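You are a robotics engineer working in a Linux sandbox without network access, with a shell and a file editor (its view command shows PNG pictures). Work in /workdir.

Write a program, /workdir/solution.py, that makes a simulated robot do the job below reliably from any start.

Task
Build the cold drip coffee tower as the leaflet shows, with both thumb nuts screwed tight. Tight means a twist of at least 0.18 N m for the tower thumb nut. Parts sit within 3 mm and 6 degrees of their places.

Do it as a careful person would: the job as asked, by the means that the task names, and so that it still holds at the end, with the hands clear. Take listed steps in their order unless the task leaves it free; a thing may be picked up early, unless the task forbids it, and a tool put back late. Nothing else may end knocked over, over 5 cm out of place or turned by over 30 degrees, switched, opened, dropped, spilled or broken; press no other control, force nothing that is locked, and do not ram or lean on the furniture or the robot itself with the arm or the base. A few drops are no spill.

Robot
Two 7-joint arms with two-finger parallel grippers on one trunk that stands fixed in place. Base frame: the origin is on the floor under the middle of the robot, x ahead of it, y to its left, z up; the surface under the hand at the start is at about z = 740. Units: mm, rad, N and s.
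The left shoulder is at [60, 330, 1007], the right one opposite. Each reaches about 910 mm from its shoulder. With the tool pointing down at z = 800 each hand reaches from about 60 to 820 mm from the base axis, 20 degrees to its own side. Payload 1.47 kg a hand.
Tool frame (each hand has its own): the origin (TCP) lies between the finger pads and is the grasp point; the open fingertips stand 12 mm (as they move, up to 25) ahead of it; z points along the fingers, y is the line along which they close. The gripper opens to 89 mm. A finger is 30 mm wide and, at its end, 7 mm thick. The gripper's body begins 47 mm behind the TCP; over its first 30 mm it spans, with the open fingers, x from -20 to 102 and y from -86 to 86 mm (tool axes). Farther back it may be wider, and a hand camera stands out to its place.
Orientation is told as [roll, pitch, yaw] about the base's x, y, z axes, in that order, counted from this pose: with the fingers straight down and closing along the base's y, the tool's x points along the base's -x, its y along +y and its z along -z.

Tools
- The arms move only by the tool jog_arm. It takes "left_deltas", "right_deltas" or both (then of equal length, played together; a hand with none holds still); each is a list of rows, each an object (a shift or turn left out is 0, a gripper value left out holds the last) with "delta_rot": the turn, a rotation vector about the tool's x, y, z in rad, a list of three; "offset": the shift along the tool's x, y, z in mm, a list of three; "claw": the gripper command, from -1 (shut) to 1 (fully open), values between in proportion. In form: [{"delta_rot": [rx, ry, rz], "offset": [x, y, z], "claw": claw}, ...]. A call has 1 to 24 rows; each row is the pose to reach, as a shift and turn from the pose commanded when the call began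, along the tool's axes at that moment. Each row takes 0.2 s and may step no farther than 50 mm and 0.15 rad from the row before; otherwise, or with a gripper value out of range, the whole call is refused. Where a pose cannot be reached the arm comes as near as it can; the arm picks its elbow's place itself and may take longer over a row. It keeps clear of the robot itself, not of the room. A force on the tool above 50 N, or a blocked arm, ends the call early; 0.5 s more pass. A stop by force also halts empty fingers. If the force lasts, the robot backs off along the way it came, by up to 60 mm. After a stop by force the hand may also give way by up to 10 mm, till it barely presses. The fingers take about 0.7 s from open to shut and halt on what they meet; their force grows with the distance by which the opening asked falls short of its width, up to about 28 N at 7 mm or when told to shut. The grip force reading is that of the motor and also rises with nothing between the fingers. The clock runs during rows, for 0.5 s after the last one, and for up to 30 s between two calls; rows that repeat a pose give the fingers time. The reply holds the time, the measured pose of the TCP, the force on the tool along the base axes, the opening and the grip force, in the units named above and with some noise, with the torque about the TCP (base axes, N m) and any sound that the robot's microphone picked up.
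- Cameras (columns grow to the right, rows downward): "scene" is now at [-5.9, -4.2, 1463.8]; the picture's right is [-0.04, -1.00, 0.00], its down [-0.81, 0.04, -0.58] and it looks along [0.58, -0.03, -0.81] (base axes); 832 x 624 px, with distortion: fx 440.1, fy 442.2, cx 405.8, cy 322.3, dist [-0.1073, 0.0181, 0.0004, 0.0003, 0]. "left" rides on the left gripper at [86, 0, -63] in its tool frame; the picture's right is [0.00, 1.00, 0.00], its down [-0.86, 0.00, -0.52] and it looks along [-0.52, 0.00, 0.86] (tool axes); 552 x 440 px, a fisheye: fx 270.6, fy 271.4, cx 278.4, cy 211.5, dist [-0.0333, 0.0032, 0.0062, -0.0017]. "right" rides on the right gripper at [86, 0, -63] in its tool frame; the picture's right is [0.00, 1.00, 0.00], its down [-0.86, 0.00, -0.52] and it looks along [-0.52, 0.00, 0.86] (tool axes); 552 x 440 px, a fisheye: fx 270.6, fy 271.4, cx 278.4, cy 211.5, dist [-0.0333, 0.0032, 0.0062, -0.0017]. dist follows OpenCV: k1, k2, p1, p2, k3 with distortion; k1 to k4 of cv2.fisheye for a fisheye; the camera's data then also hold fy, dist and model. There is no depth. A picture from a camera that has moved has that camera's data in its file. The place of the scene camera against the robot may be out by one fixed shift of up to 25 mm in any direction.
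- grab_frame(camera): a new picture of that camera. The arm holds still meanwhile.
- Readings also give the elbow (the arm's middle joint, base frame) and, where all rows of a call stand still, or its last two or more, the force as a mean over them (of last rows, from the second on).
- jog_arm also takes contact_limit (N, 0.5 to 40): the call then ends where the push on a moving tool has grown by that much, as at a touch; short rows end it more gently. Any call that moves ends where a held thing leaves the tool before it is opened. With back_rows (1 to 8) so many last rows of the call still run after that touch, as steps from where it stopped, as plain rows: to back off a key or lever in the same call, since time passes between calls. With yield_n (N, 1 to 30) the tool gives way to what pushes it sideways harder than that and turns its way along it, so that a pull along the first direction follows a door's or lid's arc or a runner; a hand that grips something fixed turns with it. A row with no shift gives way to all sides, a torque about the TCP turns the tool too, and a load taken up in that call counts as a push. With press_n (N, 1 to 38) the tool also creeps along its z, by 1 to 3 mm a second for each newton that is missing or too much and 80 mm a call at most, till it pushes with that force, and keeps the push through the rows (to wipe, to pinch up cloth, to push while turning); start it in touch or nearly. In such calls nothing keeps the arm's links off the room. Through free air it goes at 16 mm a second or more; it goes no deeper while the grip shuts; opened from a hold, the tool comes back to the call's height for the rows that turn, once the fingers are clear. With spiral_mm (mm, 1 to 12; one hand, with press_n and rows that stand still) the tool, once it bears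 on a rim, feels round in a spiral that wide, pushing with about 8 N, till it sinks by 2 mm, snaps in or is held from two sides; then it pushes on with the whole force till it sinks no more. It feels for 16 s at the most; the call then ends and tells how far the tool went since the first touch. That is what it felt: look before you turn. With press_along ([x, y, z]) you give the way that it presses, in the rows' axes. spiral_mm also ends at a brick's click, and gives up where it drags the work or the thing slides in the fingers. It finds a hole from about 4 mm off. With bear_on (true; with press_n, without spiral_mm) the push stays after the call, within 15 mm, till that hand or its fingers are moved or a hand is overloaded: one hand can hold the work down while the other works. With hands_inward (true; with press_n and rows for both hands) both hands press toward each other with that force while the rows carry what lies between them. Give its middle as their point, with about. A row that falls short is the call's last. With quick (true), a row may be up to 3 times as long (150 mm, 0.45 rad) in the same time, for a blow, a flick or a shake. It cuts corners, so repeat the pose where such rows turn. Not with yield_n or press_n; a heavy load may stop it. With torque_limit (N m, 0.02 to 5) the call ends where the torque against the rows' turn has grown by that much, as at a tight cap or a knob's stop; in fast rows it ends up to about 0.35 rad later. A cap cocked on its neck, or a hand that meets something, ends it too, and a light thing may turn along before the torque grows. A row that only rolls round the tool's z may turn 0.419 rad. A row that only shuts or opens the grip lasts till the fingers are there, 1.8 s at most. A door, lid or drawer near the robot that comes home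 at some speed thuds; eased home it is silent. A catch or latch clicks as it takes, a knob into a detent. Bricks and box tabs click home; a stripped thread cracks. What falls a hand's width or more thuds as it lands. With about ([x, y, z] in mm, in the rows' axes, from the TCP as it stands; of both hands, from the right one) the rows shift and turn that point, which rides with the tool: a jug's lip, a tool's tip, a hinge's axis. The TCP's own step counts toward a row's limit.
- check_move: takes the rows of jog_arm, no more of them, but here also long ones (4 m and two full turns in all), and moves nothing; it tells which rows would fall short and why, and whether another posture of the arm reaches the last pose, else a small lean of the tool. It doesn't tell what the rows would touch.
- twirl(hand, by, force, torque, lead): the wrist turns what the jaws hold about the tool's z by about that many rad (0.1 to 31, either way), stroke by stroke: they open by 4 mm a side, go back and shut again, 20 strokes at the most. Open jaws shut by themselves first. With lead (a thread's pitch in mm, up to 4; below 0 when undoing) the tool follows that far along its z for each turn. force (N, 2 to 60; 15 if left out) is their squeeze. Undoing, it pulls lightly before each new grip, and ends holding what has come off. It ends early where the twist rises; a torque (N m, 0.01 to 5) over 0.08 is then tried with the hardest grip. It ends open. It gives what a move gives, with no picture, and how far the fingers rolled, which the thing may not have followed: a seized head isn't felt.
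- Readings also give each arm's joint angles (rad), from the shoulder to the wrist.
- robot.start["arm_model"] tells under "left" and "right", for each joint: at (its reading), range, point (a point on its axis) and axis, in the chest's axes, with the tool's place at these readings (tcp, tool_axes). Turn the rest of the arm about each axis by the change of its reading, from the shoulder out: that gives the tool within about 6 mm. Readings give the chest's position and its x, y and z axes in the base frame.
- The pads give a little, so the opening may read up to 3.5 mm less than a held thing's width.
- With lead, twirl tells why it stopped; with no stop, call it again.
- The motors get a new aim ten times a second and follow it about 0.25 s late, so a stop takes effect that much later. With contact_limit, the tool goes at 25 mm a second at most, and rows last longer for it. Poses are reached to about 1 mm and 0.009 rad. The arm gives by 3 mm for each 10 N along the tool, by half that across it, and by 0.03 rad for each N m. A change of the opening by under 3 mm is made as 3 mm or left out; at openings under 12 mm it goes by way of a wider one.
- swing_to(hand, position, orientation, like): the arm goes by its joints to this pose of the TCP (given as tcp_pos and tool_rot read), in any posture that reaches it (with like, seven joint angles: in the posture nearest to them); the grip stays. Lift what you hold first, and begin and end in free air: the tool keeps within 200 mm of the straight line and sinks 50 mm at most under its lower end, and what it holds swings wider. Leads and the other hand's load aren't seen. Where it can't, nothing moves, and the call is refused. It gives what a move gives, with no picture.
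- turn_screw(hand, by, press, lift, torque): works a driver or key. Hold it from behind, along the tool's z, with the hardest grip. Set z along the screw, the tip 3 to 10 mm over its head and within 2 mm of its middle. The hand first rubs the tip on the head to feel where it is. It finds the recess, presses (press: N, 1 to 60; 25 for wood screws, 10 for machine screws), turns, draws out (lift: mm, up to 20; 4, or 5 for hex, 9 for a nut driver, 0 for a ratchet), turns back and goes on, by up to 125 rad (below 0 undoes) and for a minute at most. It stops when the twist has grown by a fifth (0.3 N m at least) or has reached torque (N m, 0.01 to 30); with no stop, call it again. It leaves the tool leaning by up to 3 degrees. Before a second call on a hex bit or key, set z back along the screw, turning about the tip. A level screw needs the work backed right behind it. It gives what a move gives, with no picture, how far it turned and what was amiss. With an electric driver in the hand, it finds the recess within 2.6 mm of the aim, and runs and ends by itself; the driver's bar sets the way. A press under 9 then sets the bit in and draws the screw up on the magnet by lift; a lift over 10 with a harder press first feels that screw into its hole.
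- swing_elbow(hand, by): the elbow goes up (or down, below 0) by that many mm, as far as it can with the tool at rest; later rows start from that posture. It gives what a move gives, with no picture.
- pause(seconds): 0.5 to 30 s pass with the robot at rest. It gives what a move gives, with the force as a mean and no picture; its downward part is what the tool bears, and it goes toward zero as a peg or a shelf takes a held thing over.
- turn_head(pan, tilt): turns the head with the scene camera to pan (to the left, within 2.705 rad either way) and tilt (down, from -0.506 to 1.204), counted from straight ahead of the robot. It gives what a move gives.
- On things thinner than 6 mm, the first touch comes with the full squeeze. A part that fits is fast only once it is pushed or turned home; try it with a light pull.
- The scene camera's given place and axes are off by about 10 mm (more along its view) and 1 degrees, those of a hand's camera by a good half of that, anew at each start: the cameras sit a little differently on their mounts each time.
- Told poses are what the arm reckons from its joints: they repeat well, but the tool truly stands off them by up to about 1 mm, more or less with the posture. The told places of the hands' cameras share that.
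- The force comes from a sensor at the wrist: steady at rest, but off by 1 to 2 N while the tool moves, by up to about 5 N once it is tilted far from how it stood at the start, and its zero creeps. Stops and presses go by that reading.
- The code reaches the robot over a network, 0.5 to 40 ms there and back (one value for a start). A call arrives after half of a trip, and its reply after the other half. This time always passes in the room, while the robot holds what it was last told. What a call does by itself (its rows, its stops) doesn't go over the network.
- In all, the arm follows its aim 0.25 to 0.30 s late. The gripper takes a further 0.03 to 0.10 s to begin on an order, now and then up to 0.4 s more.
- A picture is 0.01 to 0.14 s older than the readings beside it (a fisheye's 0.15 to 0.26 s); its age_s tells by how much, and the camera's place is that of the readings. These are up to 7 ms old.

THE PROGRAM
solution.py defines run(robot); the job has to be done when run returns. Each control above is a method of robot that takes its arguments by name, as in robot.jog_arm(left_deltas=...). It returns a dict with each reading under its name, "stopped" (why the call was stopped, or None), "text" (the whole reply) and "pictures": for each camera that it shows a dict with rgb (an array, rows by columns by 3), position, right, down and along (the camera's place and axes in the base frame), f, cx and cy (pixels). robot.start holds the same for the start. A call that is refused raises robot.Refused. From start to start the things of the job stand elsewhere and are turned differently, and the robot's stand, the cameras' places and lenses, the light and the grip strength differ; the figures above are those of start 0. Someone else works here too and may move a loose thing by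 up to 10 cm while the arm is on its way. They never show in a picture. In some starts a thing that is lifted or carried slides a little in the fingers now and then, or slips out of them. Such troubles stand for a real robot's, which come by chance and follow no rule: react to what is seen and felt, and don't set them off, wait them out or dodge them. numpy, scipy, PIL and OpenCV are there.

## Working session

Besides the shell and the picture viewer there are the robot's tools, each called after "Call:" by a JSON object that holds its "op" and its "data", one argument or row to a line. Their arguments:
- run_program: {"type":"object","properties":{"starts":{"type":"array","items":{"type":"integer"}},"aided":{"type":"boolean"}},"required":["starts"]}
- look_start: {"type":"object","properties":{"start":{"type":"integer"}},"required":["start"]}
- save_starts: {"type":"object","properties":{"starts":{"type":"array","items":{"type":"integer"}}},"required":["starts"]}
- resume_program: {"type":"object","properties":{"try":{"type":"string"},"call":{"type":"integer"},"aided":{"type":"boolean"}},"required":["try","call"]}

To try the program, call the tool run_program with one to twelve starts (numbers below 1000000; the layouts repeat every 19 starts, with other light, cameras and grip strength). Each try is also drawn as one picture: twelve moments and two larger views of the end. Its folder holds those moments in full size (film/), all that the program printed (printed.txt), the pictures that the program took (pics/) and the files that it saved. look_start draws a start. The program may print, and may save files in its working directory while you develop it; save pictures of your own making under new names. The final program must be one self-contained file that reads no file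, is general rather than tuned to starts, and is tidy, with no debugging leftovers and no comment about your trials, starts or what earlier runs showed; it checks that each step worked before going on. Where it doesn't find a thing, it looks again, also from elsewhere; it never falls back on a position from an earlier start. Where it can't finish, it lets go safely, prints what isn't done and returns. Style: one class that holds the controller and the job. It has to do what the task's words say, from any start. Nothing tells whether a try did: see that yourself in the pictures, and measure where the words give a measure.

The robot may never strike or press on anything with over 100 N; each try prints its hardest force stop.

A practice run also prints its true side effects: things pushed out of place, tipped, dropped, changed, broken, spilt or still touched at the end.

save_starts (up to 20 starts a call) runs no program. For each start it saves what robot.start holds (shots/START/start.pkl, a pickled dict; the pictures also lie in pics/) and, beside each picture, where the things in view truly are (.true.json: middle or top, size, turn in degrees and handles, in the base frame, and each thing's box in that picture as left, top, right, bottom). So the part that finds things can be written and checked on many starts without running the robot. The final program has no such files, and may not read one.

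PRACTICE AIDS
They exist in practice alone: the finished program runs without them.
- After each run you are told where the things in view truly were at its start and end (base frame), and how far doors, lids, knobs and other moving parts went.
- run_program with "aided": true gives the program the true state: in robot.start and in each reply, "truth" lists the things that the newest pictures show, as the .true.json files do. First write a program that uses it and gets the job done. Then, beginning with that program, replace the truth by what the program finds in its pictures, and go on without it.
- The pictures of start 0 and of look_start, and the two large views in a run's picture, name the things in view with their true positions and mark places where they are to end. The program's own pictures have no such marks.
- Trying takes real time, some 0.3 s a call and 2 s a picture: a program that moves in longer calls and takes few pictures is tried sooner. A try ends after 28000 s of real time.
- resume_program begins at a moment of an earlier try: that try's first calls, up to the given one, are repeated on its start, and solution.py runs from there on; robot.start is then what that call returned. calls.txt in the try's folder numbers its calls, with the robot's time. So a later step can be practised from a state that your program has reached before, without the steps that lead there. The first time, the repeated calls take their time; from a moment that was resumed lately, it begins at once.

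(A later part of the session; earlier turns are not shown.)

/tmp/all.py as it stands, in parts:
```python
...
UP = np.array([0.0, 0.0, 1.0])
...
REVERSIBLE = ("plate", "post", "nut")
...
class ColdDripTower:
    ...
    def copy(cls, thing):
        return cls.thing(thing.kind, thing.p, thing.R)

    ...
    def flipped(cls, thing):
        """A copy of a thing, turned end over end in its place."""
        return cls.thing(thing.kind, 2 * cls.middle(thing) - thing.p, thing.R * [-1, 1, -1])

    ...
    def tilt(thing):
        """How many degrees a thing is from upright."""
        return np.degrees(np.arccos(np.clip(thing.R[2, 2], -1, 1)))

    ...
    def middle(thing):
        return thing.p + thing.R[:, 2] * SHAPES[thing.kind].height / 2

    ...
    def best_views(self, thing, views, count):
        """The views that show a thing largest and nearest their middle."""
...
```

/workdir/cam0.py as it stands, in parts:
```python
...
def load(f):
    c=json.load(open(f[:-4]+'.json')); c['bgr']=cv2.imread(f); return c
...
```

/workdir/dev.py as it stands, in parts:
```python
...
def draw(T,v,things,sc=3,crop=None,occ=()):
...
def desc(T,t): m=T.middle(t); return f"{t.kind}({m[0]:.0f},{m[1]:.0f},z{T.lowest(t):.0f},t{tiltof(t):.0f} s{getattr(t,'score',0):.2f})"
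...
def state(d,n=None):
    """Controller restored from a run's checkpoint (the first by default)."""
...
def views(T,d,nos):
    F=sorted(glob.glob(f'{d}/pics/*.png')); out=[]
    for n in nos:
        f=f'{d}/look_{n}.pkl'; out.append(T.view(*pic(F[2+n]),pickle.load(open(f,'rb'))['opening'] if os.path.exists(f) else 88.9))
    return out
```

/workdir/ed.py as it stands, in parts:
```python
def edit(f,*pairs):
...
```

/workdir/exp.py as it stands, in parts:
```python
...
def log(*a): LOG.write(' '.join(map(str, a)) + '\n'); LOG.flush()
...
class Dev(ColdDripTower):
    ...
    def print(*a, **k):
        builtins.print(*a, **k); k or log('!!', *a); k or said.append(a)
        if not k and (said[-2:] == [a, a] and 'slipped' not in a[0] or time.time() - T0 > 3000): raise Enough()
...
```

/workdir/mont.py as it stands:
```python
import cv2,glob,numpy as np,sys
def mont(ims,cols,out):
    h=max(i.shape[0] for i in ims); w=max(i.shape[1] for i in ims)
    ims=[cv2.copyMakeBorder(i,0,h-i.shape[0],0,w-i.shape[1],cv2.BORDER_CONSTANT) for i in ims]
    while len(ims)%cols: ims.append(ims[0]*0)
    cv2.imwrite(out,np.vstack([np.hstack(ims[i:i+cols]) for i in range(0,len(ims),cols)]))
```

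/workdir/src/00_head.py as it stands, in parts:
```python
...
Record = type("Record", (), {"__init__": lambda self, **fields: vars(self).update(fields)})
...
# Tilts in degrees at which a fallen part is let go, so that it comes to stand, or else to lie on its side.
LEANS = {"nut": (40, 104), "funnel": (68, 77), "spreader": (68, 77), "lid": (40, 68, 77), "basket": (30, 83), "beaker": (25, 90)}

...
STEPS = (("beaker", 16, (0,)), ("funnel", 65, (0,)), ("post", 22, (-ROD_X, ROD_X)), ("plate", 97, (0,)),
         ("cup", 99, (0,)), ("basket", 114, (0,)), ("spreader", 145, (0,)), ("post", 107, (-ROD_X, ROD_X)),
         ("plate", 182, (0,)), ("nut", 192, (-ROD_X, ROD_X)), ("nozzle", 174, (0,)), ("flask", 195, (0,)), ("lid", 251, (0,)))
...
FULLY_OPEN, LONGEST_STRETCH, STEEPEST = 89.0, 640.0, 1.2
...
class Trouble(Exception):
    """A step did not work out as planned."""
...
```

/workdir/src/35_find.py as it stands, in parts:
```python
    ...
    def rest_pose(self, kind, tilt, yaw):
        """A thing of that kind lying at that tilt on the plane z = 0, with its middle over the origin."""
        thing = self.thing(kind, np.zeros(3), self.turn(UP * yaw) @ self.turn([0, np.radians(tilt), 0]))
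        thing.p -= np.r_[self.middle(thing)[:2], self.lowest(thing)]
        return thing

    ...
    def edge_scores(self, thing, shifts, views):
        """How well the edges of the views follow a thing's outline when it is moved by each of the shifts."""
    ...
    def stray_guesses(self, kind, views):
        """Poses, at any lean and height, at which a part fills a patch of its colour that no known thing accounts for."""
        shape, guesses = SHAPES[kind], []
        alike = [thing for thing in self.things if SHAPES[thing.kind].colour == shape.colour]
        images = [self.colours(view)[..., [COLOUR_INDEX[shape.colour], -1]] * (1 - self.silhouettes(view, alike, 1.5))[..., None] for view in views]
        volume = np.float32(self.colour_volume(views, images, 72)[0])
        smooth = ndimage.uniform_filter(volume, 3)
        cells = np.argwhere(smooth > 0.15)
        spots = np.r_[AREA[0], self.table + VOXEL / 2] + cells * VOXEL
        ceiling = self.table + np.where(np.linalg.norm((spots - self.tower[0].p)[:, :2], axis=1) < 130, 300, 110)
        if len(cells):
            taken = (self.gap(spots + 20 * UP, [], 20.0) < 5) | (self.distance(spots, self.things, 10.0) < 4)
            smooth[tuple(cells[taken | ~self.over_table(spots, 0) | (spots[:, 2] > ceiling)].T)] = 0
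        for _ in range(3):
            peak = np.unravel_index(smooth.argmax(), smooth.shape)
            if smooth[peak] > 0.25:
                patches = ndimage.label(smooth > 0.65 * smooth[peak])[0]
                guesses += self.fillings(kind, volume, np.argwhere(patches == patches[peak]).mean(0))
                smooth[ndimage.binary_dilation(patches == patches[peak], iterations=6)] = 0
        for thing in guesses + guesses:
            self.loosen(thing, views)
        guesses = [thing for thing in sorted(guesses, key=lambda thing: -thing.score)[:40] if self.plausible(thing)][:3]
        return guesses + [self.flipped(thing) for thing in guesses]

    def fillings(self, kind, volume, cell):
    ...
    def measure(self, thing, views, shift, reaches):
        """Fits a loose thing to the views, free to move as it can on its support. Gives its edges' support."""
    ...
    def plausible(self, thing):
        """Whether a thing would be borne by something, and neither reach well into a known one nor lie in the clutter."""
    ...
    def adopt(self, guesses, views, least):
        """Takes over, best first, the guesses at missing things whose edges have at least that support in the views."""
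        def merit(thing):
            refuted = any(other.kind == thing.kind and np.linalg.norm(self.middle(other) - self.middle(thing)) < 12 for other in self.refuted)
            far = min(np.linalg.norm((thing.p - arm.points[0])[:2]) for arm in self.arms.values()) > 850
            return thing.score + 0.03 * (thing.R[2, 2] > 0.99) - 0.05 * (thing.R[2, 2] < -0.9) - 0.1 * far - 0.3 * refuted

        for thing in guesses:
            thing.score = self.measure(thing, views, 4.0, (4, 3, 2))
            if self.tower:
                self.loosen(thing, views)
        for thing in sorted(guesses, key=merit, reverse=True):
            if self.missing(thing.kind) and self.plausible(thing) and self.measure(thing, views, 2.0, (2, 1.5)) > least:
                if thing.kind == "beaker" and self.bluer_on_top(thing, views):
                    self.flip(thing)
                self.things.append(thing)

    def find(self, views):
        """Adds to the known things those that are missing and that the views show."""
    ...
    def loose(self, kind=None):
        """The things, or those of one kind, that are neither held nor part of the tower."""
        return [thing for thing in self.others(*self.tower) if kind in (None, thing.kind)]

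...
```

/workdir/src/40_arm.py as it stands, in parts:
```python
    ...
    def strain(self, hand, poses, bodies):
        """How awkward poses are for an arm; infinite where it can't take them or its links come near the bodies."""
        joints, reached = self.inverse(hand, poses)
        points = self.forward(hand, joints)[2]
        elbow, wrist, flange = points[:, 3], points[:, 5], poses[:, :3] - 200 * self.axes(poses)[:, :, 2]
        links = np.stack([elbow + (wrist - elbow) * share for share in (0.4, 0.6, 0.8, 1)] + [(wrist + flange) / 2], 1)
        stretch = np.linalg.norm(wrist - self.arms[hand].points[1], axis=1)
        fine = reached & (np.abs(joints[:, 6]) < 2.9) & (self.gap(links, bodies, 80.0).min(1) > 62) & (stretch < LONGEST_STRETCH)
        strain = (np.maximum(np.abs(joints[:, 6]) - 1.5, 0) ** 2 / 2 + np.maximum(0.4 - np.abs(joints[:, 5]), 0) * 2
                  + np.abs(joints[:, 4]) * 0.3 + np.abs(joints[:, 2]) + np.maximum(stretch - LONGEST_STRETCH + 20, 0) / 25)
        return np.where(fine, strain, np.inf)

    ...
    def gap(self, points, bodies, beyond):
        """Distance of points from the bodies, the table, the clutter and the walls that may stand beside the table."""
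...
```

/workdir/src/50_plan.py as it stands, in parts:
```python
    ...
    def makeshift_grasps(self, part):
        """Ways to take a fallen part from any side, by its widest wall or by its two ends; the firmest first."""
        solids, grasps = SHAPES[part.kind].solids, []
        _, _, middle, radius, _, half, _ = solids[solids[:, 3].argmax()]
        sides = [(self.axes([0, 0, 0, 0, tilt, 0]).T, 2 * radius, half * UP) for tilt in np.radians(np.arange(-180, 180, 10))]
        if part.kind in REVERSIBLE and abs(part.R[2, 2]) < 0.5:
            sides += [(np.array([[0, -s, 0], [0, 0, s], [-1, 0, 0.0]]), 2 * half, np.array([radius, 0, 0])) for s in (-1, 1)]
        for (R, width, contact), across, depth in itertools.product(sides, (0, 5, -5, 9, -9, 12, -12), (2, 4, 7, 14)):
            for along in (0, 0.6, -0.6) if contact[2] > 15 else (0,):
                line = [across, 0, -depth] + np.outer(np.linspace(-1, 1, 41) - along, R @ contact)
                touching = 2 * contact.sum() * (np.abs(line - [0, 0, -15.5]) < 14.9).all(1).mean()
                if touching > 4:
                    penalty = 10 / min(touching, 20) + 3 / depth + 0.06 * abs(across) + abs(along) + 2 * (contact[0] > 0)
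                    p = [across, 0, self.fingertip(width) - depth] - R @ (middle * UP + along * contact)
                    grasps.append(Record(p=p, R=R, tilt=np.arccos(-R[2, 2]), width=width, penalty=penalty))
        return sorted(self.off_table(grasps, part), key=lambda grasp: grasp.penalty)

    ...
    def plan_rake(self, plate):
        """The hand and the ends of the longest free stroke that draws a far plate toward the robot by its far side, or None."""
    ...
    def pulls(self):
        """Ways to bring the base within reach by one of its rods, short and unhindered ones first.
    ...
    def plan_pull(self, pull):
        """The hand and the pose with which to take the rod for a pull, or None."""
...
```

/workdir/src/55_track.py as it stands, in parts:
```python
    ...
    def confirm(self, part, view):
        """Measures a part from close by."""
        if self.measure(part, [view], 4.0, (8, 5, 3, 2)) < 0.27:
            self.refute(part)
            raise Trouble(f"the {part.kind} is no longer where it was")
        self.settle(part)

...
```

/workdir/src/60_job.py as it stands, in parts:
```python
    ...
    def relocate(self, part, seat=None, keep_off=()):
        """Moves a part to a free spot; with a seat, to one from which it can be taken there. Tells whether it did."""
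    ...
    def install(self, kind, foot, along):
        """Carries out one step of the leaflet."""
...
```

```bash
cd /workdir; awk '/SCRAMBLE beaker 101/{f=1} f' runs/022_start2/log.txt | grep -v -E "^(found|truth|Traceback|  File|    [a-z~^])" | cut -c1-190 | head -42; echo; awk '/== RIGHT flask/{f=1} f' runs/022_start9/log.txt | cut -c1-190 | head -30
```

```text
== SCRAMBLE beaker 101
   #419 check 'every row is in reach'
pick left beaker[532.7 249.3 740. ]t0.0 tilt 60 grasp [-23.8   0.   29.2] open 72.0 pick [519.59 251.88 775.23   2.95  -1.05   0.  ] place [400.   230.14 783.41   4.71   0.72   0.  ]
   #420 jog_arm l t873 [520.1, 253.5, 844.3] [-0.012, 1.049, 2.937] F[-0.3, -0.4, -4.8] w64.0   q[0.681, 0.518, -0.576, 2.796, -0.169, -1.176, 0.286]
   #421 jog_arm l t874 [519.9, 252.7, 844.3] [-0.012, 1.049, 2.937] F[-0.5, -0.4, -4.7] w71.9   q[0.682, 0.518, -0.574, 2.796, -0.166, -1.175, 0.284]
   #422 pic left no.148
  confirm beaker[532.3 250.  739.6]t0.0 s0.63 n89
   #423 jog_arm l t876 [519.9, 252.6, 840.1] [0.005, 1.049, 2.951] F[-0.5, -0.2, -4.9] w71.9   q[0.67, 0.539, -0.565, 2.789, -0.171, -1.19, 0.298]
   #424 jog_arm l t880 [518.7, 253.7, 775.8] [0.005, 1.049, 2.951] F[-0.5, -0.3, -5.0] w71.9 6.0 
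   #425 jog_arm l t881 [519.0, 253.7, 776.3] [0.0, 1.045, 2.943] F[-0.1, 0.9, -2.0] w53.5   q[0.595, 0.834, -0.457, 2.674, -0.103, -1.363, 0.349]
   #426 jog_arm l t883 [517.8, 252.9, 845.6] [0.002, 1.044, 2.942] F[-0.5, -0.3, -5.7] w53.5   q[0.679, 0.504, -0.581, 2.803, -0.187, -1.168, 0.286]
   #427 jog_arm l t888 [400.7, 231.5, 853.7] [0.0, -0.712, -1.567] F[-0.2, 0.4, -0.8] w53.5   q[-1.201, 0.82, 1.262, 2.133, 3.053, -0.737, -1.552]
   #428 pic left no.149
  gauge beaker[400.6 194.  845.7]t100.8 s0.56 n89
  gauge beaker[400.6 194.  845.6]t100.7 s0.56 n89
  load [-23.1  -0.2  30.6] change [ 1.4 -0.2  0.5]
   #429 jog_arm l t889 [400.4, 230.3, 849.8] [-0.002, -0.717, -1.574] F[-0.3, 0.4, -1.1] w53.5   q[-1.19, 0.836, 1.251, 2.129, 3.046, -0.735, -1.555]
   #430 jog_arm l t893 [400.2, 230.6, 792.0] [-0.002, -0.719, -1.574] F[-0.2, 0.4, -0.8] w53.5 9.0 
  sink to 784.0 -> [399.8 193.1 784.2] False
   #431 jog_arm l t896 [400.5, 230.1, 784.1] [-0.001, -0.717, -1.574] F[-0.2, 0.4, -0.8] w53.5 4.5 stopped in row 11 (left hand): the force on the tool changed
  sink to 771.0 -> [400.1 192.6 776.3] True
   #432 jog_arm l t897 [400.5, 230.1, 784.1] [-0.001, -0.717, -1.574] F[-0.4, 0.6, -0.2] w64.0   q[-1.176, 1.105, 1.281, 2.155, 2.618, -0.675, -1.251]
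   #433 jog_arm l t899 [400.0, 230.5, 819.7] [-0.001, -0.717, -1.574] F[-0.4, 0.7, -0.4] w64.0   q[-1.22, 1.063, 1.372, 2.162, 2.663, -0.73, -1.227]
   #434 pic left no.150
   #435 jog_arm l t900 [400.2, 230.8, 854.5] [-0.001, -0.717, -1.574] F[-0.3, 0.3, -0.5] w64.0   q[-1.257, 1.028, 1.459, 2.152, 2.71, -0.789, -1.204]
   #436 jog_arm l t904 [299.4, 398.7, 1099.3] [0.0, 0.005, -3.138] F[0.3, 0.1, -0.6] w64.0   q[-1.827, 0.716, 2.283, 1.99, 2.618, -1.651, -2.59]
!! Setback: it found no way there; nothing moved
== clear 437
== survey 437
   #438 jog_arm l t905 [359.4, 470.1, 1059.9] [-0.002, 0.244, 3.138] F[0.0, -0.2, -1.3] w64.0   q[-1.868, 0.852, 2.173, 2.021, 2.367, -1.447, -2.71]
   #439 pic left no.151
   #440 jog_arm l t907 [590.3, 470.7, 1060.4] [0.004, 0.451, -3.138] F[0.1, 0.1, -2.8] w64.0   q[-1.03, 0.88, 1.607, 1.281, 2.087, -1.356, -2.801]
   #441 pic left no.152
   #442 jog_arm l t910 [479.7, 300.2, 1059.8] [0.0, 0.0, -1.641] F[0.3, 0.0, -0.5] w64.0   q[-0.644, 0.559, 1.192, 1.363, 2.627, -1.555, -1.141]
   #443 pic left no.153
   #444 jog_arm l t914 [620.2, 149.5, 1061.2] [-0.002, 0.456, 3.138] F[0.3, 0.0, -2.7] w64.0   q[-0.044, 0.836, 1.178, 0.916, 2.046, -1.433, -2.354]
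   #445 pic left no.154
   #446 jog_arm l t916 [530.0, 179.8, 1059.4] [0.0, 0.244, 2.257] F[0.0, 0.4, -0.8] w64.0   q[-0.433, 1.011, 1.77, 1.264, 2.053, -1.655, -3.058]
!! Setback2: the left arm fell short of a pose
== clear 446
   #447 jog_arm l t918 [299.9, 399.7, 1098.9] [0.007, 0.002, 3.138] F[0.3, 0.3, -0.3] w64.0   q[-1.824, 0.717, 2.274, 1.984, 2.62, -1.651, -2.604]
                ~^^

== RIGHT flask
   #153 check 'every row is in reach'
   #154 check 'every row is in reach'
pick left flask[356.1 -12.5 802. ]t180.0 tilt 120 grasp [32.  0. -3.] open 72.0 pick [348.3   -1.58 772.73   2.19  -1.05   0.  ] place [360.    -1.73 780.38   1.57   0.52  -0.  ]
   #155 jog_arm l t362 [349.8, -0.3, 841.4] [-0.007, 1.046, 2.185] F[1.2, 1.6, -0.3] w63.6   q[1.593, 0.686, -0.887, 2.84, -0.349, -1.337, 0.489]
   #156 jog_arm l t363 [349.6, -1.2, 841.5] [-0.007, 1.046, 2.185] F[1.0, 1.1, -0.5] w71.6   q[1.595, 0.684, -0.887, 2.838, -0.346, -1.333, 0.489]
   #157 pic left no.55
  confirm flask[357.2 -11.5 800.8]t180.0 s0.73 n69
   #158 jog_arm l t364 [349.8, -0.4, 838.7] [-0.007, 1.046, 2.185] F[0.8, 1.3, -0.3] w71.6   q[1.585, 0.702, -0.874, 2.834, -0.342, -1.347, 0.492]
   #159 jog_arm l t368 [348.5, -0.6, 772.1] [0.005, 1.051, 2.196] F[1.2, 1.0, -0.7] w71.6 6.0 
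   #160 jog_arm l t370 [348.5, -0.6, 772.2] [0.003, 1.051, 2.194] F[1.3, 1.1, -0.8] w53.6   q[1.457, 0.998, -0.66, 2.709, -0.176, -1.522, 0.536]
   #161 jog_arm l t371 [349.0, -0.1, 841.6] [0.003, 1.051, 2.196] F[1.1, 1.1, -1.5] w53.6   q[1.581, 0.684, -0.876, 2.841, -0.346, -1.346, 0.485]
   #162 jog_arm l t375 [359.7, -1.9, 851.1] [0.007, -0.523, 1.569] F[-0.3, 0.7, -0.8] w53.2   q[1.415, 1.241, -1.127, 1.086, -2.541, -1.613, 2.07]
   #163 pic left no.56
  gauge flask[359.8 -31.5 836.8]t90.0 s0.33 n69
  gauge flask[359.9 -30.  835.5]t90.1 s0.49 n69
  load [32.1 -0.3 -0.5] change [-0.7 -0.3  2.3]
   #164 jog_arm l t376 [359.7, -2.7, 847.9] [0.007, -0.522, 1.569] F[0.1, 0.7, -1.2] w53.2   q[1.414, 1.246, -1.126, 1.082, -2.536, -1.611, 2.073]
   #165 jog_arm l t380 [366.5, -7.6, 802.7] [-0.021, -0.499, 1.583] F[0.5, 0.8, -0.9] w53.2 9.0 stopped in row 16 (left hand): the arm was blocked (forearm 
  sink to 774.0 -> [367.1 -36.  787.8] True
   #166 jog_arm l t381 [366.9, -7.9, 872.5] [-0.023, -0.499, 1.583] F[-0.2, 0.1, -1.5] w53.2   q[1.403, 1.223, -1.162, 1.04, -2.531, -1.641, 2.072]
!! Setback: there is no place to set the flask down
== clear 166
   #167 jog_arm l t382 [359.4, -23.0, 854.6] [0.003, -0.499, 1.573] F[0.4, 0.7, -0.8] w53.2   q[1.353, 1.251, -1.059, 0.934, -2.557, -1.66, 2.152]
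   #168 pic left no.57
  gauge flask[360.  -51.1 839.8]t91.4 s0.42 n69
  gauge flask[359.9 -52.1 838. ]t85.1 s0.44 n78
  load [31.8 -0.5 -0.4] change [-0.3 -0.2  0.1]
   #169 jog_arm l t384 [359.6, -22.4, 847.8] [0.003, -0.501, 1.573] F[0.4, 0.8, -1.1] w53.2   q[1.354, 1.262, -1.056, 0.939, -2.552, -1.648, 2.154]
   #170 jog_arm l t387 [363.2, -25.1, 797.4] [-0.01, -0.487, 1.571] F[0.5, 0.9, -1.2] w53.2 9.0 
```

```bash
cd /workdir; cat > qs.py <<'E'
import sys,glob,re,numpy as np
for d in sorted(sum((glob.glob(f'runs/{r}_*') for r in sys.argv[1:]),[])):
    pk='';out={}
    for l in open(d+'/log.txt'):
        if l.startswith('pick'): pk=l.split()[2].split('[')[0]+re.search(r'tilt (\S+)',l)[1]
        if l.startswith('== survey'): pk='survey'
        m=re.search(r' q\[(.*)\]',l)
        if m:
            q=np.array(m[1].split(','),float)
            if q[5]<0.25 or abs(q[4])>1.6: o=out.setdefault(pk,[9,0]); o[0]=min(o[0],q[5]); o[1]=max(o[1],abs(q[4]))
    print(d[5:],' '.join(f'{k}({a:.2f},{b:.1f})' for k,(a,b) in out.items()))
E
python qs.py 018 019 020 021 022; cat t25.py | head -40
```

```text
018_start0 
019_start1 
019_start11 post45(-0.79,1.9)
019_start14 
019_start3 
020_start10 
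020_start15 basket55(-0.25,0.6)
020_start18 nut-35(-0.58,0.3)
020_start2 
020_start4 post35(-1.14,0.3)
020_start5 post35(-0.73,0.0)
020_start6 
020_start7 
020_start8 
020_start9 
021_start1 
021_start10 
021_start12 
021_start13 
021_start14 flask35(-1.25,0.5)
021_start16 
021_start17 
021_start18 
021_start4 post35(-1.66,3.0) nozzle35(-1.67,2.7)
021_start6 
021_start7 
021_start8 
022_start0 
022_start11 
022_start12 basket120(-0.40,0.4) basket-45(-0.90,0.3)
022_start2 beaker60(-1.65,3.1) survey(-1.66,2.6)
022_start3 
022_start5 basket60(-1.53,0.2) basket110(-0.87,0.4)
022_start7 
022_start9 flask60(-0.74,2.0) flask100(-1.55,2.8) flask120(-1.66,2.8) survey(-1.22,3.1)
from dev import *
d='runs/020_start18'; n=sorted(int(f.split('_')[-1][:-4]) for f in glob.glob(d+'/state_*.pkl'))[-1]
T=state(d,n); T.top=np.array([[0.0, 1.0, -572.0], [-1.0, 0.0, 428.0], [-0.0, -1.0, -672.0]]); T.reading={}
T.go=lambda h,p,*a,**k: print('go',h,np.round(p[-1],2)); T.set_fingers=T.confirm=T.park=T.look=lambda *a:None
pl=T.loose('plate')[0]; print(T.rake(pl),pl.p)
seat=T.seat('plate',182,0); t=time.time()
T.pick=lambda p: print('pick',p.hand,p.grasp.p,p.grasp.tilt,p.pick,p.place); T.set_down=lambda s: print('down',s[0].p)
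print(T.plan([pl],seat),time.time()-t); print(T.relocate(pl,seat),time.time()-t)
```

```bash
cd /workdir; grep -h -B8 "fingers missed" runs/022_start5/log.txt runs/022_start3/log.txt | cut -c1-150; grep -B5 "funnel slipped" runs/022_start2/log.txt | cut -c1-150;  grep -B3 "no longer" runs/022_start11/log.txt runs/022_start0/log.txt -h | grep -E "pic|confirm"
```

```text
pick left funnel[ 441.1 -240.6  740. ]t0.0 tilt 0 grasp [ 0.   0.  30.7] open 72 pick [ 441.11 -240.63  770.65    2.16    0.     -0.  ] place [ 440.  
   #171 jog_arm l t378 [444.2, -241.2, 842.8] [0.007, 0.005, 2.166] F[-0.2, -0.2, -0.4] w63.7   q[0.656, 1.007, 0.627, 1.014, -0.539, 1.262, 0.227]
   #172 jog_arm l t379 [444.5, -240.9, 843.1] [0.007, 0.005, 2.168] F[0.1, -0.1, -0.1] w71.7   q[0.654, 1.005, 0.627, 1.016, -0.539, 1.26, 0.227]
   #173 pic left no.58
  confirm funnel[ 440.9 -240.5  740.3]t0.0 s0.89 n64
   #174 jog_arm l t380 [440.6, -240.5, 835.5] [0.002, -0.002, 2.157] F[0.1, 0.1, 0.0] w71.7   q[0.658, 1.007, 0.621, 1.03, -0.545, 1.251, 0.227]
   #175 jog_arm l t385 [441.4, -240.9, 772.5] [-0.009, 0.003, 2.159] F[-0.7, 0.5, 2.6] w72.0 6.0 
   #176 jog_arm l t386 [441.3, -240.4, 770.8] [-0.007, -0.002, 2.159] F[0.2, 0.2, -0.1] w0.0   q[0.668, 1.087, 0.579, 1.068, -0.572, 1.136, 0.246]
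!! Setback: the fingers missed the funnel
--
pick left basket[459.  -92.9 740. ]t0.0 tilt 0 grasp [ 0.   0.  52.7] open 66 pick [458.97 -92.86 792.65   2.55  -0.     0.  ] place [520.   120.   79
   #278 jog_arm l t602 [459.3, -92.4, 860.7] [-0.002, -0.002, 2.548] F[0.2, -0.4, -0.1] w47.7   q[0.283, 0.574, 0.646, 1.695, -0.398, 1.011, 0.473]
   #279 jog_arm l t603 [459.2, -92.3, 860.6] [-0.002, -0.002, 2.548] F[0.0, -0.1, -0.4] w65.6   q[0.283, 0.574, 0.644, 1.695, -0.398, 1.011, 0.473]
   #280 pic left no.95
  confirm basket[459.4 -93.7 739.7]t0.0 s0.28 n101
   #281 jog_arm l t604 [459.5, -93.4, 858.5] [-0.001, -0.002, 2.557] F[0.1, 0.0, -0.3] w65.6   q[0.286, 0.579, 0.641, 1.693, -0.4, 1.007, 0.483]
   #282 jog_arm l t608 [458.9, -93.9, 792.2] [-0.001, -0.002, 2.557] F[0.2, 0.1, -0.2] w65.6 6.0 
   #283 jog_arm l t609 [459.2, -93.4, 792.3] [0.004, 0.002, 2.55] F[0.3, -0.1, -0.4] w41.9   q[0.302, 0.688, 0.606, 1.737, -0.487, 0.871, 0.529]
!! Setback: the fingers missed the basket
--
pick right spreader[ 504.5 -510.9  740. ]t0.0 tilt 40 grasp [12.1  0.  27.9] open 66.0 pick [ 512.48 -514.23  769.11    2.75    0.7    -0.  ] place [ 
   #42 jog_arm r t94 [513.5, -514.3, 839.5] [-0.004, -0.691, 2.749] F[-0.4, 0.5, 0.3] w88.7   q[-0.374, 0.817, -0.023, 1.241, 0.017, 1.777, -0.005]
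   #43 jog_arm r t95 [513.3, -514.2, 839.7] [-0.004, -0.693, 2.749] F[-0.2, 0.4, 0.2] w66.0   q[-0.374, 0.817, -0.023, 1.241, 0.017, 1.777, -0.003]
   #44 pic right no.17
  confirm spreader[ 504.6 -510.8  739.5]t0.0 s0.59 n66
   #45 jog_arm r t96 [513.2, -514.1, 833.3] [0.0, -0.702, 2.747] F[0.0, 0.6, 0.1] w66.0   q[-0.374, 0.833, -0.023, 1.234, 0.017, 1.777, -0.003]
   #46 jog_arm r t100 [512.1, -514.0, 769.1] [0.0, -0.702, 2.747] F[-0.4, 0.8, 0.2] w66.0 6.0 
   #47 jog_arm r t102 [512.2, -513.8, 769.2] [-0.002, -0.695, 2.756] F[-0.2, 0.5, 0.2] w0.0   q[-0.372, 0.916, -0.023, 1.276, 0.017, 1.644, -0.01]
!! Setback: the fingers missed the spreader
  confirm funnel[462.9  81.8 739.2]t0.0 s0.78 n78
   #45 jog_arm l t95 [459.4, 73.0, 834.5] [0.0, -0.7, 1.175] F[0.5, -0.8, -2.2] w71.9   q[0.391, 0.482, 0.513, 1.929, -0.859, 1.339, -0.618]
   #46 jog_arm l t99 [459.6, 73.4, 769.1] [0.0, -0.7, 1.175] F[0.3, -0.7, -2.3] w71.9 6.0 
   #47 jog_arm l t100 [459.6, 73.5, 769.1] [0.0, -0.702, 1.182] F[0.0, -0.7, -1.9] w53.1   q[0.424, 0.621, 0.464, 1.92, -0.935, 1.262, -0.515]
   #48 jog_arm l t102 [458.9, 73.5, 832.1] [-0.002, -0.698, 1.18] F[0.0, -0.9, -2.4] w0.0  stopped in row 5 (left hand): the held thing left the tool;
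!! Setback: the funnel slipped out of the fingers
   #45 pic left no.17
  confirm spreader[ 329.6 -282.1  740.1]t0.0 s0.16 n67
   #88 pic left no.34
  confirm spreader[ 329.9 -282.5  740.1]t0.0 s0.15 n68
   #484 pic left no.194
  confirm nozzle[ 647.5 -152.1  743.1]t42.4 s0.14 n78
   #594 pic left no.240
  confirm nozzle[ 646.8 -152.2  743.3]t43.1 s0.13 n78
```

```bash
cd /workdir; export OMP_NUM_THREADS=1; python ov.py 022_start11 3 17; cp /tmp/o.png /tmp/o1.png; python ov.py 022_start0 3 194; cp /tmp/o.png /tmp/o2.png; python ov.py 022_start5 3 95; python -c "
import cv2,numpy as np
cv2.imwrite('/tmp/o.png',np.hstack([cv2.imread(f'/tmp/{n}.png') for n in ('o1','o2','o')]))"
```

```text
(no output)
```

View /tmp/o.png

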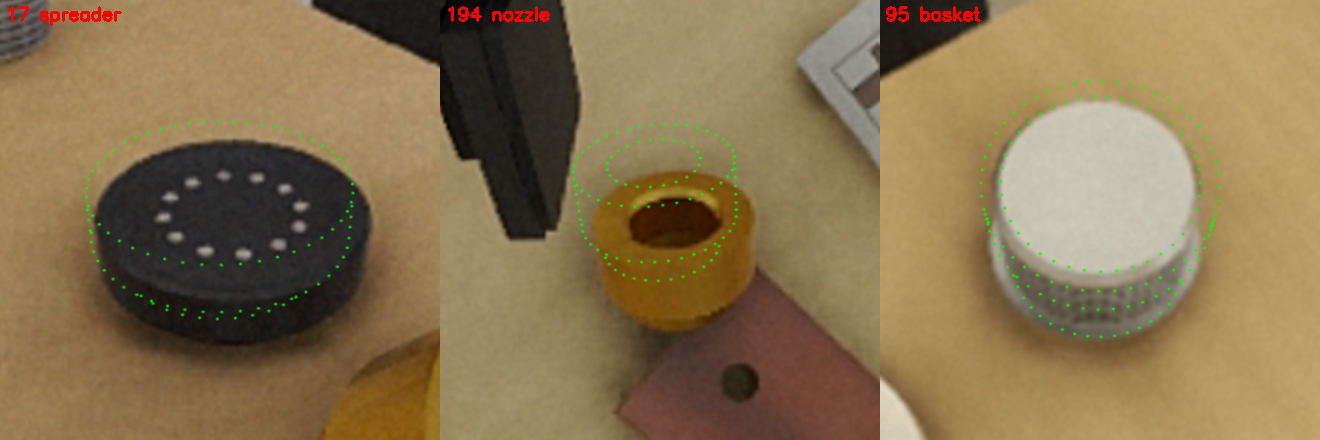

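```bash
cd /workdir; grep -B5 "no longer" runs/022_start11/log.txt runs/022_start0/log.txt -h | cut -c1-200; grep -h "^found" runs/022_start11/log.txt | grep -o "spreader[^s]*s...."; grep -h -E "^(found|truth)" runs/022_start0/log.txt | tail -6 | grep -o "nozzle[^]]*\][^ ]*"; cat runs/022_start11/pics/*019_left.json | head -c 700
```

```text
pick left spreader[ 332.3 -280.5  740. ]t0.0 tilt 40 grasp [12.1  0.  27.9] open 66.0 pick [ 337.11 -273.31  769.11    4.12    0.7     0.  ] place [ 357.24 -120.    767.02    3.14   -1.19   -0.  ]
   #43 jog_arm l t96 [336.1, -273.9, 838.9] [-0.005, -0.698, -2.159] F[-1.4, -1.0, -0.2] w88.9   q[0.403, 0.819, 0.744, 1.665, 0.26, 0.592, 1.679]
   #44 jog_arm l t97 [336.0, -273.9, 838.7] [-0.005, -0.698, -2.161] F[-1.4, -0.8, 0.1] w65.9   q[0.403, 0.819, 0.744, 1.665, 0.262, 0.592, 1.679]
   #45 pic left no.17
  confirm spreader[ 329.6 -282.1  740.1]t0.0 s0.16 n67
!! Setback: the spreader is no longer where it was
--
pick left spreader[ 332.9 -280.   740. ]t0.0 tilt 40 grasp [12.1  0.  27.9] open 66.0 pick [ 336.97 -272.3   769.11    4.22    0.7     0.  ] place [ 357.24 -120.    767.02    3.14   -1.19   -0.  ]
   #86 jog_arm l t190 [337.2, -273.0, 840.6] [0.0, -0.703, -2.058] F[-0.5, -0.8, -0.2] w65.9   q[0.38, 0.789, 0.766, 1.744, 0.267, 0.473, 1.758]
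   #87 jog_arm l t191 [337.4, -272.7, 840.5] [0.002, -0.702, -2.058] F[-0.3, -0.9, -0.1] w65.9   q[0.38, 0.789, 0.766, 1.744, 0.267, 0.473, 1.756]
   #88 pic left no.34
  confirm spreader[ 329.9 -282.5  740.1]t0.0 s0.15 n68
!! Setback: the spreader is no longer where it was
--
   #481 jog_arm l t1113 [504.7, 67.2, 1014.3] [-0.217, 0.319, 1.503] F[-0.3, 0.1, -0.5] w88.9   q[0.305, -0.096, 0.157, 2.124, 0.302, 0.808, -1.316]
   #482 jog_arm l t1116 [653.5, -128.3, 851.7] [-0.331, 0.452, 0.702] F[-0.2, 0.0, -0.3] w88.9   q[0.396, 1.063, 0.264, 0.89, 0.344, 1.052, -2.005]
   #483 jog_arm l t1118 [653.4, -128.1, 851.5] [-0.331, 0.452, 0.702] F[-0.2, 0.0, -0.6] w56.1   q[0.396, 1.063, 0.264, 0.892, 0.344, 1.052, -2.005]
   #484 pic left no.194
  confirm nozzle[ 647.5 -152.1  743.1]t42.4 s0.14 n78
!! Setback: the nozzle is no longer where it was
--
   #591 jog_arm l t1375 [503.7, 67.4, 1012.3] [-0.213, 0.323, 1.505] F[-0.6, 0.3, -0.2] w56.1   q[0.302, -0.098, 0.159, 2.129, 0.309, 0.805, -1.319]
   #592 jog_arm l t1378 [653.0, -127.1, 849.7] [-0.33, 0.461, 0.7] F[-0.3, 0.3, -0.3] w56.1   q[0.394, 1.068, 0.264, 0.89, 0.351, 1.056, -2.012]
   #593 jog_arm l t1379 [652.7, -127.0, 849.3] [-0.33, 0.461, 0.7] F[-0.4, 0.1, -0.8] w56.1   q[0.394, 1.066, 0.264, 0.892, 0.351, 1.056, -2.012]
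   #594 pic left no.240
  confirm nozzle[ 646.8 -152.2  743.3]t43.1 s0.13 n78
!! Setback: the nozzle is no longer where it was
spreader[ 332.3 -280.5  740. ]t0.0s0.65
spreader[ 332.9 -280.   740. ]t0.0s0.68
nozzle[ 562.9 -382.6  740. ]t0.0s0.62
nozzle[660.0, -122.0, 755.0]t41
nozzle[657.0, -130.0, 755.0]t41
nozzle[654.0, -138.0, 755.0]t41
nozzle[653.0, -144.0, 754.0]t42
nozzle[ 648.1 -154.4  743.2]t42.5s0.40
nozzle[653.0, -144.0, 754.0]t42
nozzle[ 647.9 -154.3  743.3]t43.0s0.44cat: 'runs/022_start11/pics/*019_left.json': No such file or directory
```

```bash
cd /workdir; cat > t31.py <<'E'
from dev import *
import re
def surveys(d):
    """(first picture no, last picture no, found line, truth line, state no) of each survey"""
    out=[]; cur=None
    for l in open(d+'/log.txt'):
        if l.startswith('== survey'): cur=dict(n=int(l.split()[2]),pics=[])
        elif cur and ' pic ' in l: cur['pics'].append(int(l.split('no.')[1]))
        elif cur and l.startswith('truth'): cur['truth']=l
        elif cur and l.startswith('found'): cur['found']=l; out.append(cur); cur=None
    return out
def after(d,s):
    T=state(d); T.things=[]
    st=sorted(int(f.split('_')[-1][:-4]) for f in glob.glob(d+'/state_*.pkl')); nxt=[n for n in st if n>s['n']]
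    return state(d,nxt[0]) if nxt else None
if __name__=='__main__':
  for d in ('runs/022_start5','runs/022_start12','runs/022_start2','runs/022_start9'):
    for s in surveys(d)[:5]:
        T=after(d,s)
        if T is None: continue
        V=views(T,d,s['pics'][:16]); out=[]
        for t in T.loose():
            if t.solids[0,6] and abs(t.R[2,2])>.99 and t.kind not in REVERSIBLE:
                a,b=T.copy(t),T.flipped(t); T.things.remove(t); sa,sb=T.measure(a,V,2.,(3,2,1.5)),T.measure(b,V,2.,(3,2,1.5)); T.things.append(t)
                if t.R[2,2]<0: sa,sb=sb,sa
                if s['n']==0 or t.R[2,2]<0 or sb>sa-.1 or re.search(t.kind+r'[^ ]* [^ ]* [^ ]*t180',s['truth']): out.append(f"{t.kind} up{sa:.2f}/inv{sb:.2f}")
        print(d[9:],s['n'],*out,re.findall(r'(\w+)\[[^]]*\]t180',s['truth']))
E
export OMP_NUM_THREADS=1; python t31.py
```

```text
start5 4 beaker up0.42/inv0.44 []
start5 59 beaker up0.41/inv0.44 []
start5 114 beaker up0.41/inv0.44 basket up0.43/inv0.52 ['basket']
start5 179 beaker up0.39/inv0.42 basket up0.43/inv0.52 ['basket']
start5 221 beaker up0.40/inv0.43 basket up0.43/inv0.50 ['basket']
start12 4 beaker up0.35/inv0.36 []
start12 59 beaker up0.36/inv0.38 []
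start12 114 beaker up0.32/inv0.34 basket up0.34/inv0.46 ['basket']
start12 170 beaker up0.36/inv0.39 []
start2 4 beaker up0.41/inv0.42 []
start2 51 beaker up0.40/inv0.42 []
start2 107 beaker up0.42/inv0.45 funnel up0.37/inv0.56 ['funnel']
start2 162 basket up0.46/inv0.41 beaker up0.44/inv0.48 funnel up0.40/inv0.57 []
start2 217 basket up0.50/inv0.41 beaker up0.42/inv0.45 funnel up0.40/inv0.54 ['funnel']
start9 4 beaker up0.42/inv0.42 []
start9 61 beaker up0.43/inv0.42 []
start9 116 beaker up0.43/inv0.43 flask up0.23/inv0.45 []
```

```bash
cd /workdir; cat > /tmp/e.py <<'E'
import sys; sys.path.insert(0,'/workdir')
from ed import edit
edit('src/35_find.py',
(' - 0.05 * (thing.R[2, 2] < -0.9) - 0.1 * far',' - 0.1 * far'),
('''        for thing in guesses:
            thing.score = self.measure(thing, views, 4.0, (4, 3, 2))
''','''        if self.tower:
            guesses += [self.flipped(thing) for thing in guesses if thing.sided and thing.solids[0, 6]]
        for thing in guesses:
            thing.score = self.measure(thing, views, 4.0, (4, 3, 2))
'''),
('''        guesses = [thing for thing in sorted(guesses, key=lambda thing: -thing.score)[:40] if self.plausible(thing)][:3]
        return guesses + [self.flipped(thing) for thing in guesses]
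''','''        return [thing for thing in sorted(guesses, key=lambda thing: -thing.score)[:40] if self.plausible(thing)][:3]
'''))
edit('src/40_arm.py',
('''        fine = reached & (np.abs(joints[:, 6]) < 2.9) & (self.gap(links, bodies, 80.0).min(1) > 62) & (stretch < LONGEST_STRETCH)
''','''        bent = (joints[:, 5] > 0.25) & (np.abs(joints[:, 4]) < 1.75) & (np.abs(joints[:, 6]) < 2.9)
        fine = reached & bent & (self.gap(links, bodies, 80.0).min(1) > 62) & (stretch < LONGEST_STRETCH)
'''),
('np.maximum(0.4 - np.abs(joints[:, 5]), 0) * 2','np.maximum(0.5 - joints[:, 5], 0) * 2'),
('''infinite where it can't take them or its links come near the bodies."""''','''infinite where its wrist could flip over or its links come near the bodies."""'''))
edit('src/50_plan.py',('(0, 5, -5, 9, -9, 12, -12), (2, 4, 7, 14))','(0, 5, -5, 9, -9, 11.2, -11.2, 12.5, -12.5), (1.5, 3, 7, 14))'))
edit('src/00_head.py',('"funnel": (68, 77), "spreader": (68, 77), "lid": (40, 68, 77), "basket": (30, 83), "beaker": (25, 90)}','"funnel": (68, 77, 85), "spreader": (68, 77, 85), "lid": (40, 68, 77),\n         "basket": (30, 83), "beaker": (25, 90)}'))
edit('src/55_track.py',
('''        """Measures a part from close by."""
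        if self.measure(part, [view], 4.0, (8, 5, 3, 2)) < 0.27:
''','''        """Measures a part from close by, also searching a little way around where it should be."""
        shifts, moved = np.mgrid[-12:13, -12:13, :1].reshape(3, -1).T, self.copy(part)
        moved.p += shifts[self.edge_scores(part, shifts, [view]).argmax()]
        score, moved.score = self.measure(part, [view], 4.0, (8, 5, 3, 2)), self.measure(moved, [view], 2.0, (4, 3, 2))
        if moved.score > max(score + 0.1, 0.35):
            part.p, part.R = moved.p, moved.R
        elif score < 0.27:
'''))
E
python /tmp/e.py; cat > dry.py <<'E'
from dev import *
class Dry(ColdDripTower):
    def pick(s,p):
        p.part.p,p.part.R=p.stance.p,p.stance.R; s.load=Record(hand=p.hand,thing=p.part,p=p.grasp.p,R=p.grasp.R,width=p.grasp.width)
        if s.tilt(p.part)>5 or p.place[2]<850 and p.part.kind not in('beaker','funnel','post') or abs(p.grasp.tilt)>.5 and p.part.kind!='post': s.say(f"{p.part.kind}(t{s.tilt(p.part):.0f} {np.degrees(p.pick[4]):.0f}>{np.degrees(p.place[4]):.0f})")
    def say(s,x): s.out.append(x)
    def insert(s,p,seat): pass
    def let_go(s): s.load=None
    def tighten(s,p): return True
    def draw_back(s,*a): pass
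    def sits(s,*a): return 1
    def park(s,h): pass
    def set_down(s,spots):
        spot=list(spots)[0]; part=s.load.thing; part.p,part.R=spot.p.copy(),spot.R.copy(); s.load=None; s.last=part; s.say(f"down{s.tilt(spot):.0f}")
    def survey(s,*a):
        t=getattr(s,'last',None)
        if t is not None and t not in s.things:
            a=s.tilt(t); r=s.rest_pose(t.kind,0 if a<80 or t.kind in('funnel','spreader') and a<100 else 180 if a>170 else 83 if t.kind=='basket' else 90,np.arctan2(t.R[1,2],t.R[0,2])); r.p+=np.r_[s.middle(t)[:2],s.table]; s.things.append(r); s.last=None
    def drag_base(s):
        for pull in s.pulls()[:12]:
            if s.plan_pull(pull) and all(s.relocate(t,keep_off=pull.swept) for t in pull.blockers): break
        else: raise Trouble('no pull')
        e=pull.swept[-1]; s.tower[0].p,s.tower[0].R=e.p,e.R; s.say('drag')
    def rake(s,plate):
        p=s.plan_rake(plate)
        if p: plate.p=plate.p+(p.end-p.start)[:3]*.85; s.say('rake')
        return bool(p)
def dry(T):
    T.__class__=Dry; T.out=[]
    try:
        for k,f,a in [(k,f,a) for k,f,P in STEPS for a in P][len(T.tower)-1:]: T.install(k,f,a)
        T.say('OK')
    except Trouble as e: T.say(f'FAIL {e}')
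    return ' '.join(T.out)
D={int(d.split('start')[-1]):d for r in ('019','021','020','022') for d in glob.glob(f'runs/{r}_*')}; D[8]='runs/020_start8'
if __name__=='__main__':
  for n in map(int,sys.argv[1:]):
    T=state(D[n]); t=time.process_time()
    if np.ndim(T.top)!=2 or T.top.shape!=(3,3): T.top=np.array([[0,1.,-640],[-1,0,250],[0,-1,-700]])
    print(n,dry(T),f'{time.process_time()-t:.0f}s',flush=True)
E
export OMP_NUM_THREADS=1; (timeout 570 python dry.py 4 5 9 13 0 2 3 6 7 > /tmp/a.txt 2>&1 &) ; timeout 570 python dry.py 11 14 15 8 18 16 17 1 10 12; cat /tmp/a.txt
```

```text
11 post(t90 -0>-0) down90 post(t90 -45>45) nut(t0 12>12) down0 nozzle(t41 41>0) OK 180s
14 nozzle(t89 -34>55) flask(t90 -45>45) OK 50s
15 nozzle(t0 0>-0) down0 cup(t0 -0>-0) down0 drag post(t90 -66>24) OK 82s
8 nut(t0 12>12) down0 flask(t73 38>-35) OK 58s
18 nozzle(t0 24>24) down0 flask(t0 -0>-0) down0 rake nut(t0 35>35) down0 OK 96s
16 drag nut(t0 12>12) down0 OK 42s
17 flask(t0 -0>-0) down0 OK 46s
4 post(t90 -55>35) OK 76s
5 down0 nozzle(t0 0>-0) down0 drag post(t90 -55>35) flask(t0 -0>-0) down0 OK 100s
9 post(t90 -66>24) OK 57s
13 flask(t34 -22>12) OK 25s
0 FAIL no beaker was found 0s
2 nut(t0 -0>-0) down0 OK 57s
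3 nozzle(t0 0>-0) down0 drag OK 49s
6 flask(t0 -0>-0) down0 nut(t0 0>-0) down0 OK 72s
7 OK 24s
```

```bash
cd /workdir; export OMP_NUM_THREADS=1; grep -E "^found" runs/022_start0/log.txt | sed 's/.*missing/missing/'; (timeout 400 python dry.py 1 10 12 > /tmp/a.txt 2>&1 &); cat > t32.py <<'E'
from t31 import *
d='runs/022_start0'; s=surveys(d)[0]; print(len(s['pics'])); T=state(d); V=views(T,d,s['pics'][:16]); T.tower=[]
ad=T.adopt
def adopt(g,v,l):
    ad(g,v,l); print(l,[desc(T,t) for t in sorted(g,key=lambda t:-t.score)])
T.adopt=adopt; T.find(V)
b=T.thing('beaker',[523,457,740],np.eye(3)); print(T.measure(b,V,2.,(3,2)),b.p,T.plausible(b),T.top,T.gap(T.middle(b)[None]+20*UP,[],20.))
cv2.imwrite('/tmp/o.png',np.hstack([draw(T,v,[b],3,330) for v in T.best_views(b,V,4)]))
E
python t32.py
```

```text
missing ['rack', 'beaker', 'post'] 740.0
missing ['beaker', 'post'] 740.0
missing ['beaker', 'post'] 740.0
missing ['beaker', 'post'] 740.0
missing ['beaker', 'post'] 740.0
46
0.38 ['rack(592,229,z737,t0 s0.42)', 'rack(592,203,z738,t0 s0.32)', 'rack(482,-281,z740,t0 s0.22)', 'rack(318,435,z740,t0 s0.12)']
0.45 ['post(442,124,z741,t0 s0.41)', 'post(697,251,z740,t0 s0.36)', 'post(308,192,z740,t0 s0.35)', 'beaker(528,458,z739,t0 s0.28)', 'post(434,238,z750,t0 s0.27)']
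0.3 ['post(442,124,z741,t0 s0.41)', 'post(696,252,z740,t0 s0.36)', 'post(308,192,z740,t0 s0.35)', 'beaker(528,458,z739,t0 s0.28)', 'post(632,-195,z748,t92 s0.27)', 'post(433,238,z750,t0 s0.27)', 'post(660,-192,z749,t89 s0.27)', 'post(644,-290,z749,t91 s0.23)', 'post(453,218,z748,t88 s0.20)', 'post(475,-372,z760,t92 s0.19)', 'beaker(529,460,z739,t88 s0.19)', 'post(675,-288,z748,t88 s0.17)']
0.38 ['beaker(529,458,z750,t0 s0.19)', 'beaker(527,458,z762,t0 s0.11)']
0.2644484742265211 [525.5  457.49 739.54] False [[   0.      1.   -576.  ]
 [  -1.      0.01  280.  ]
 [  -0.     -1.   -672.  ]] [-8.]
```

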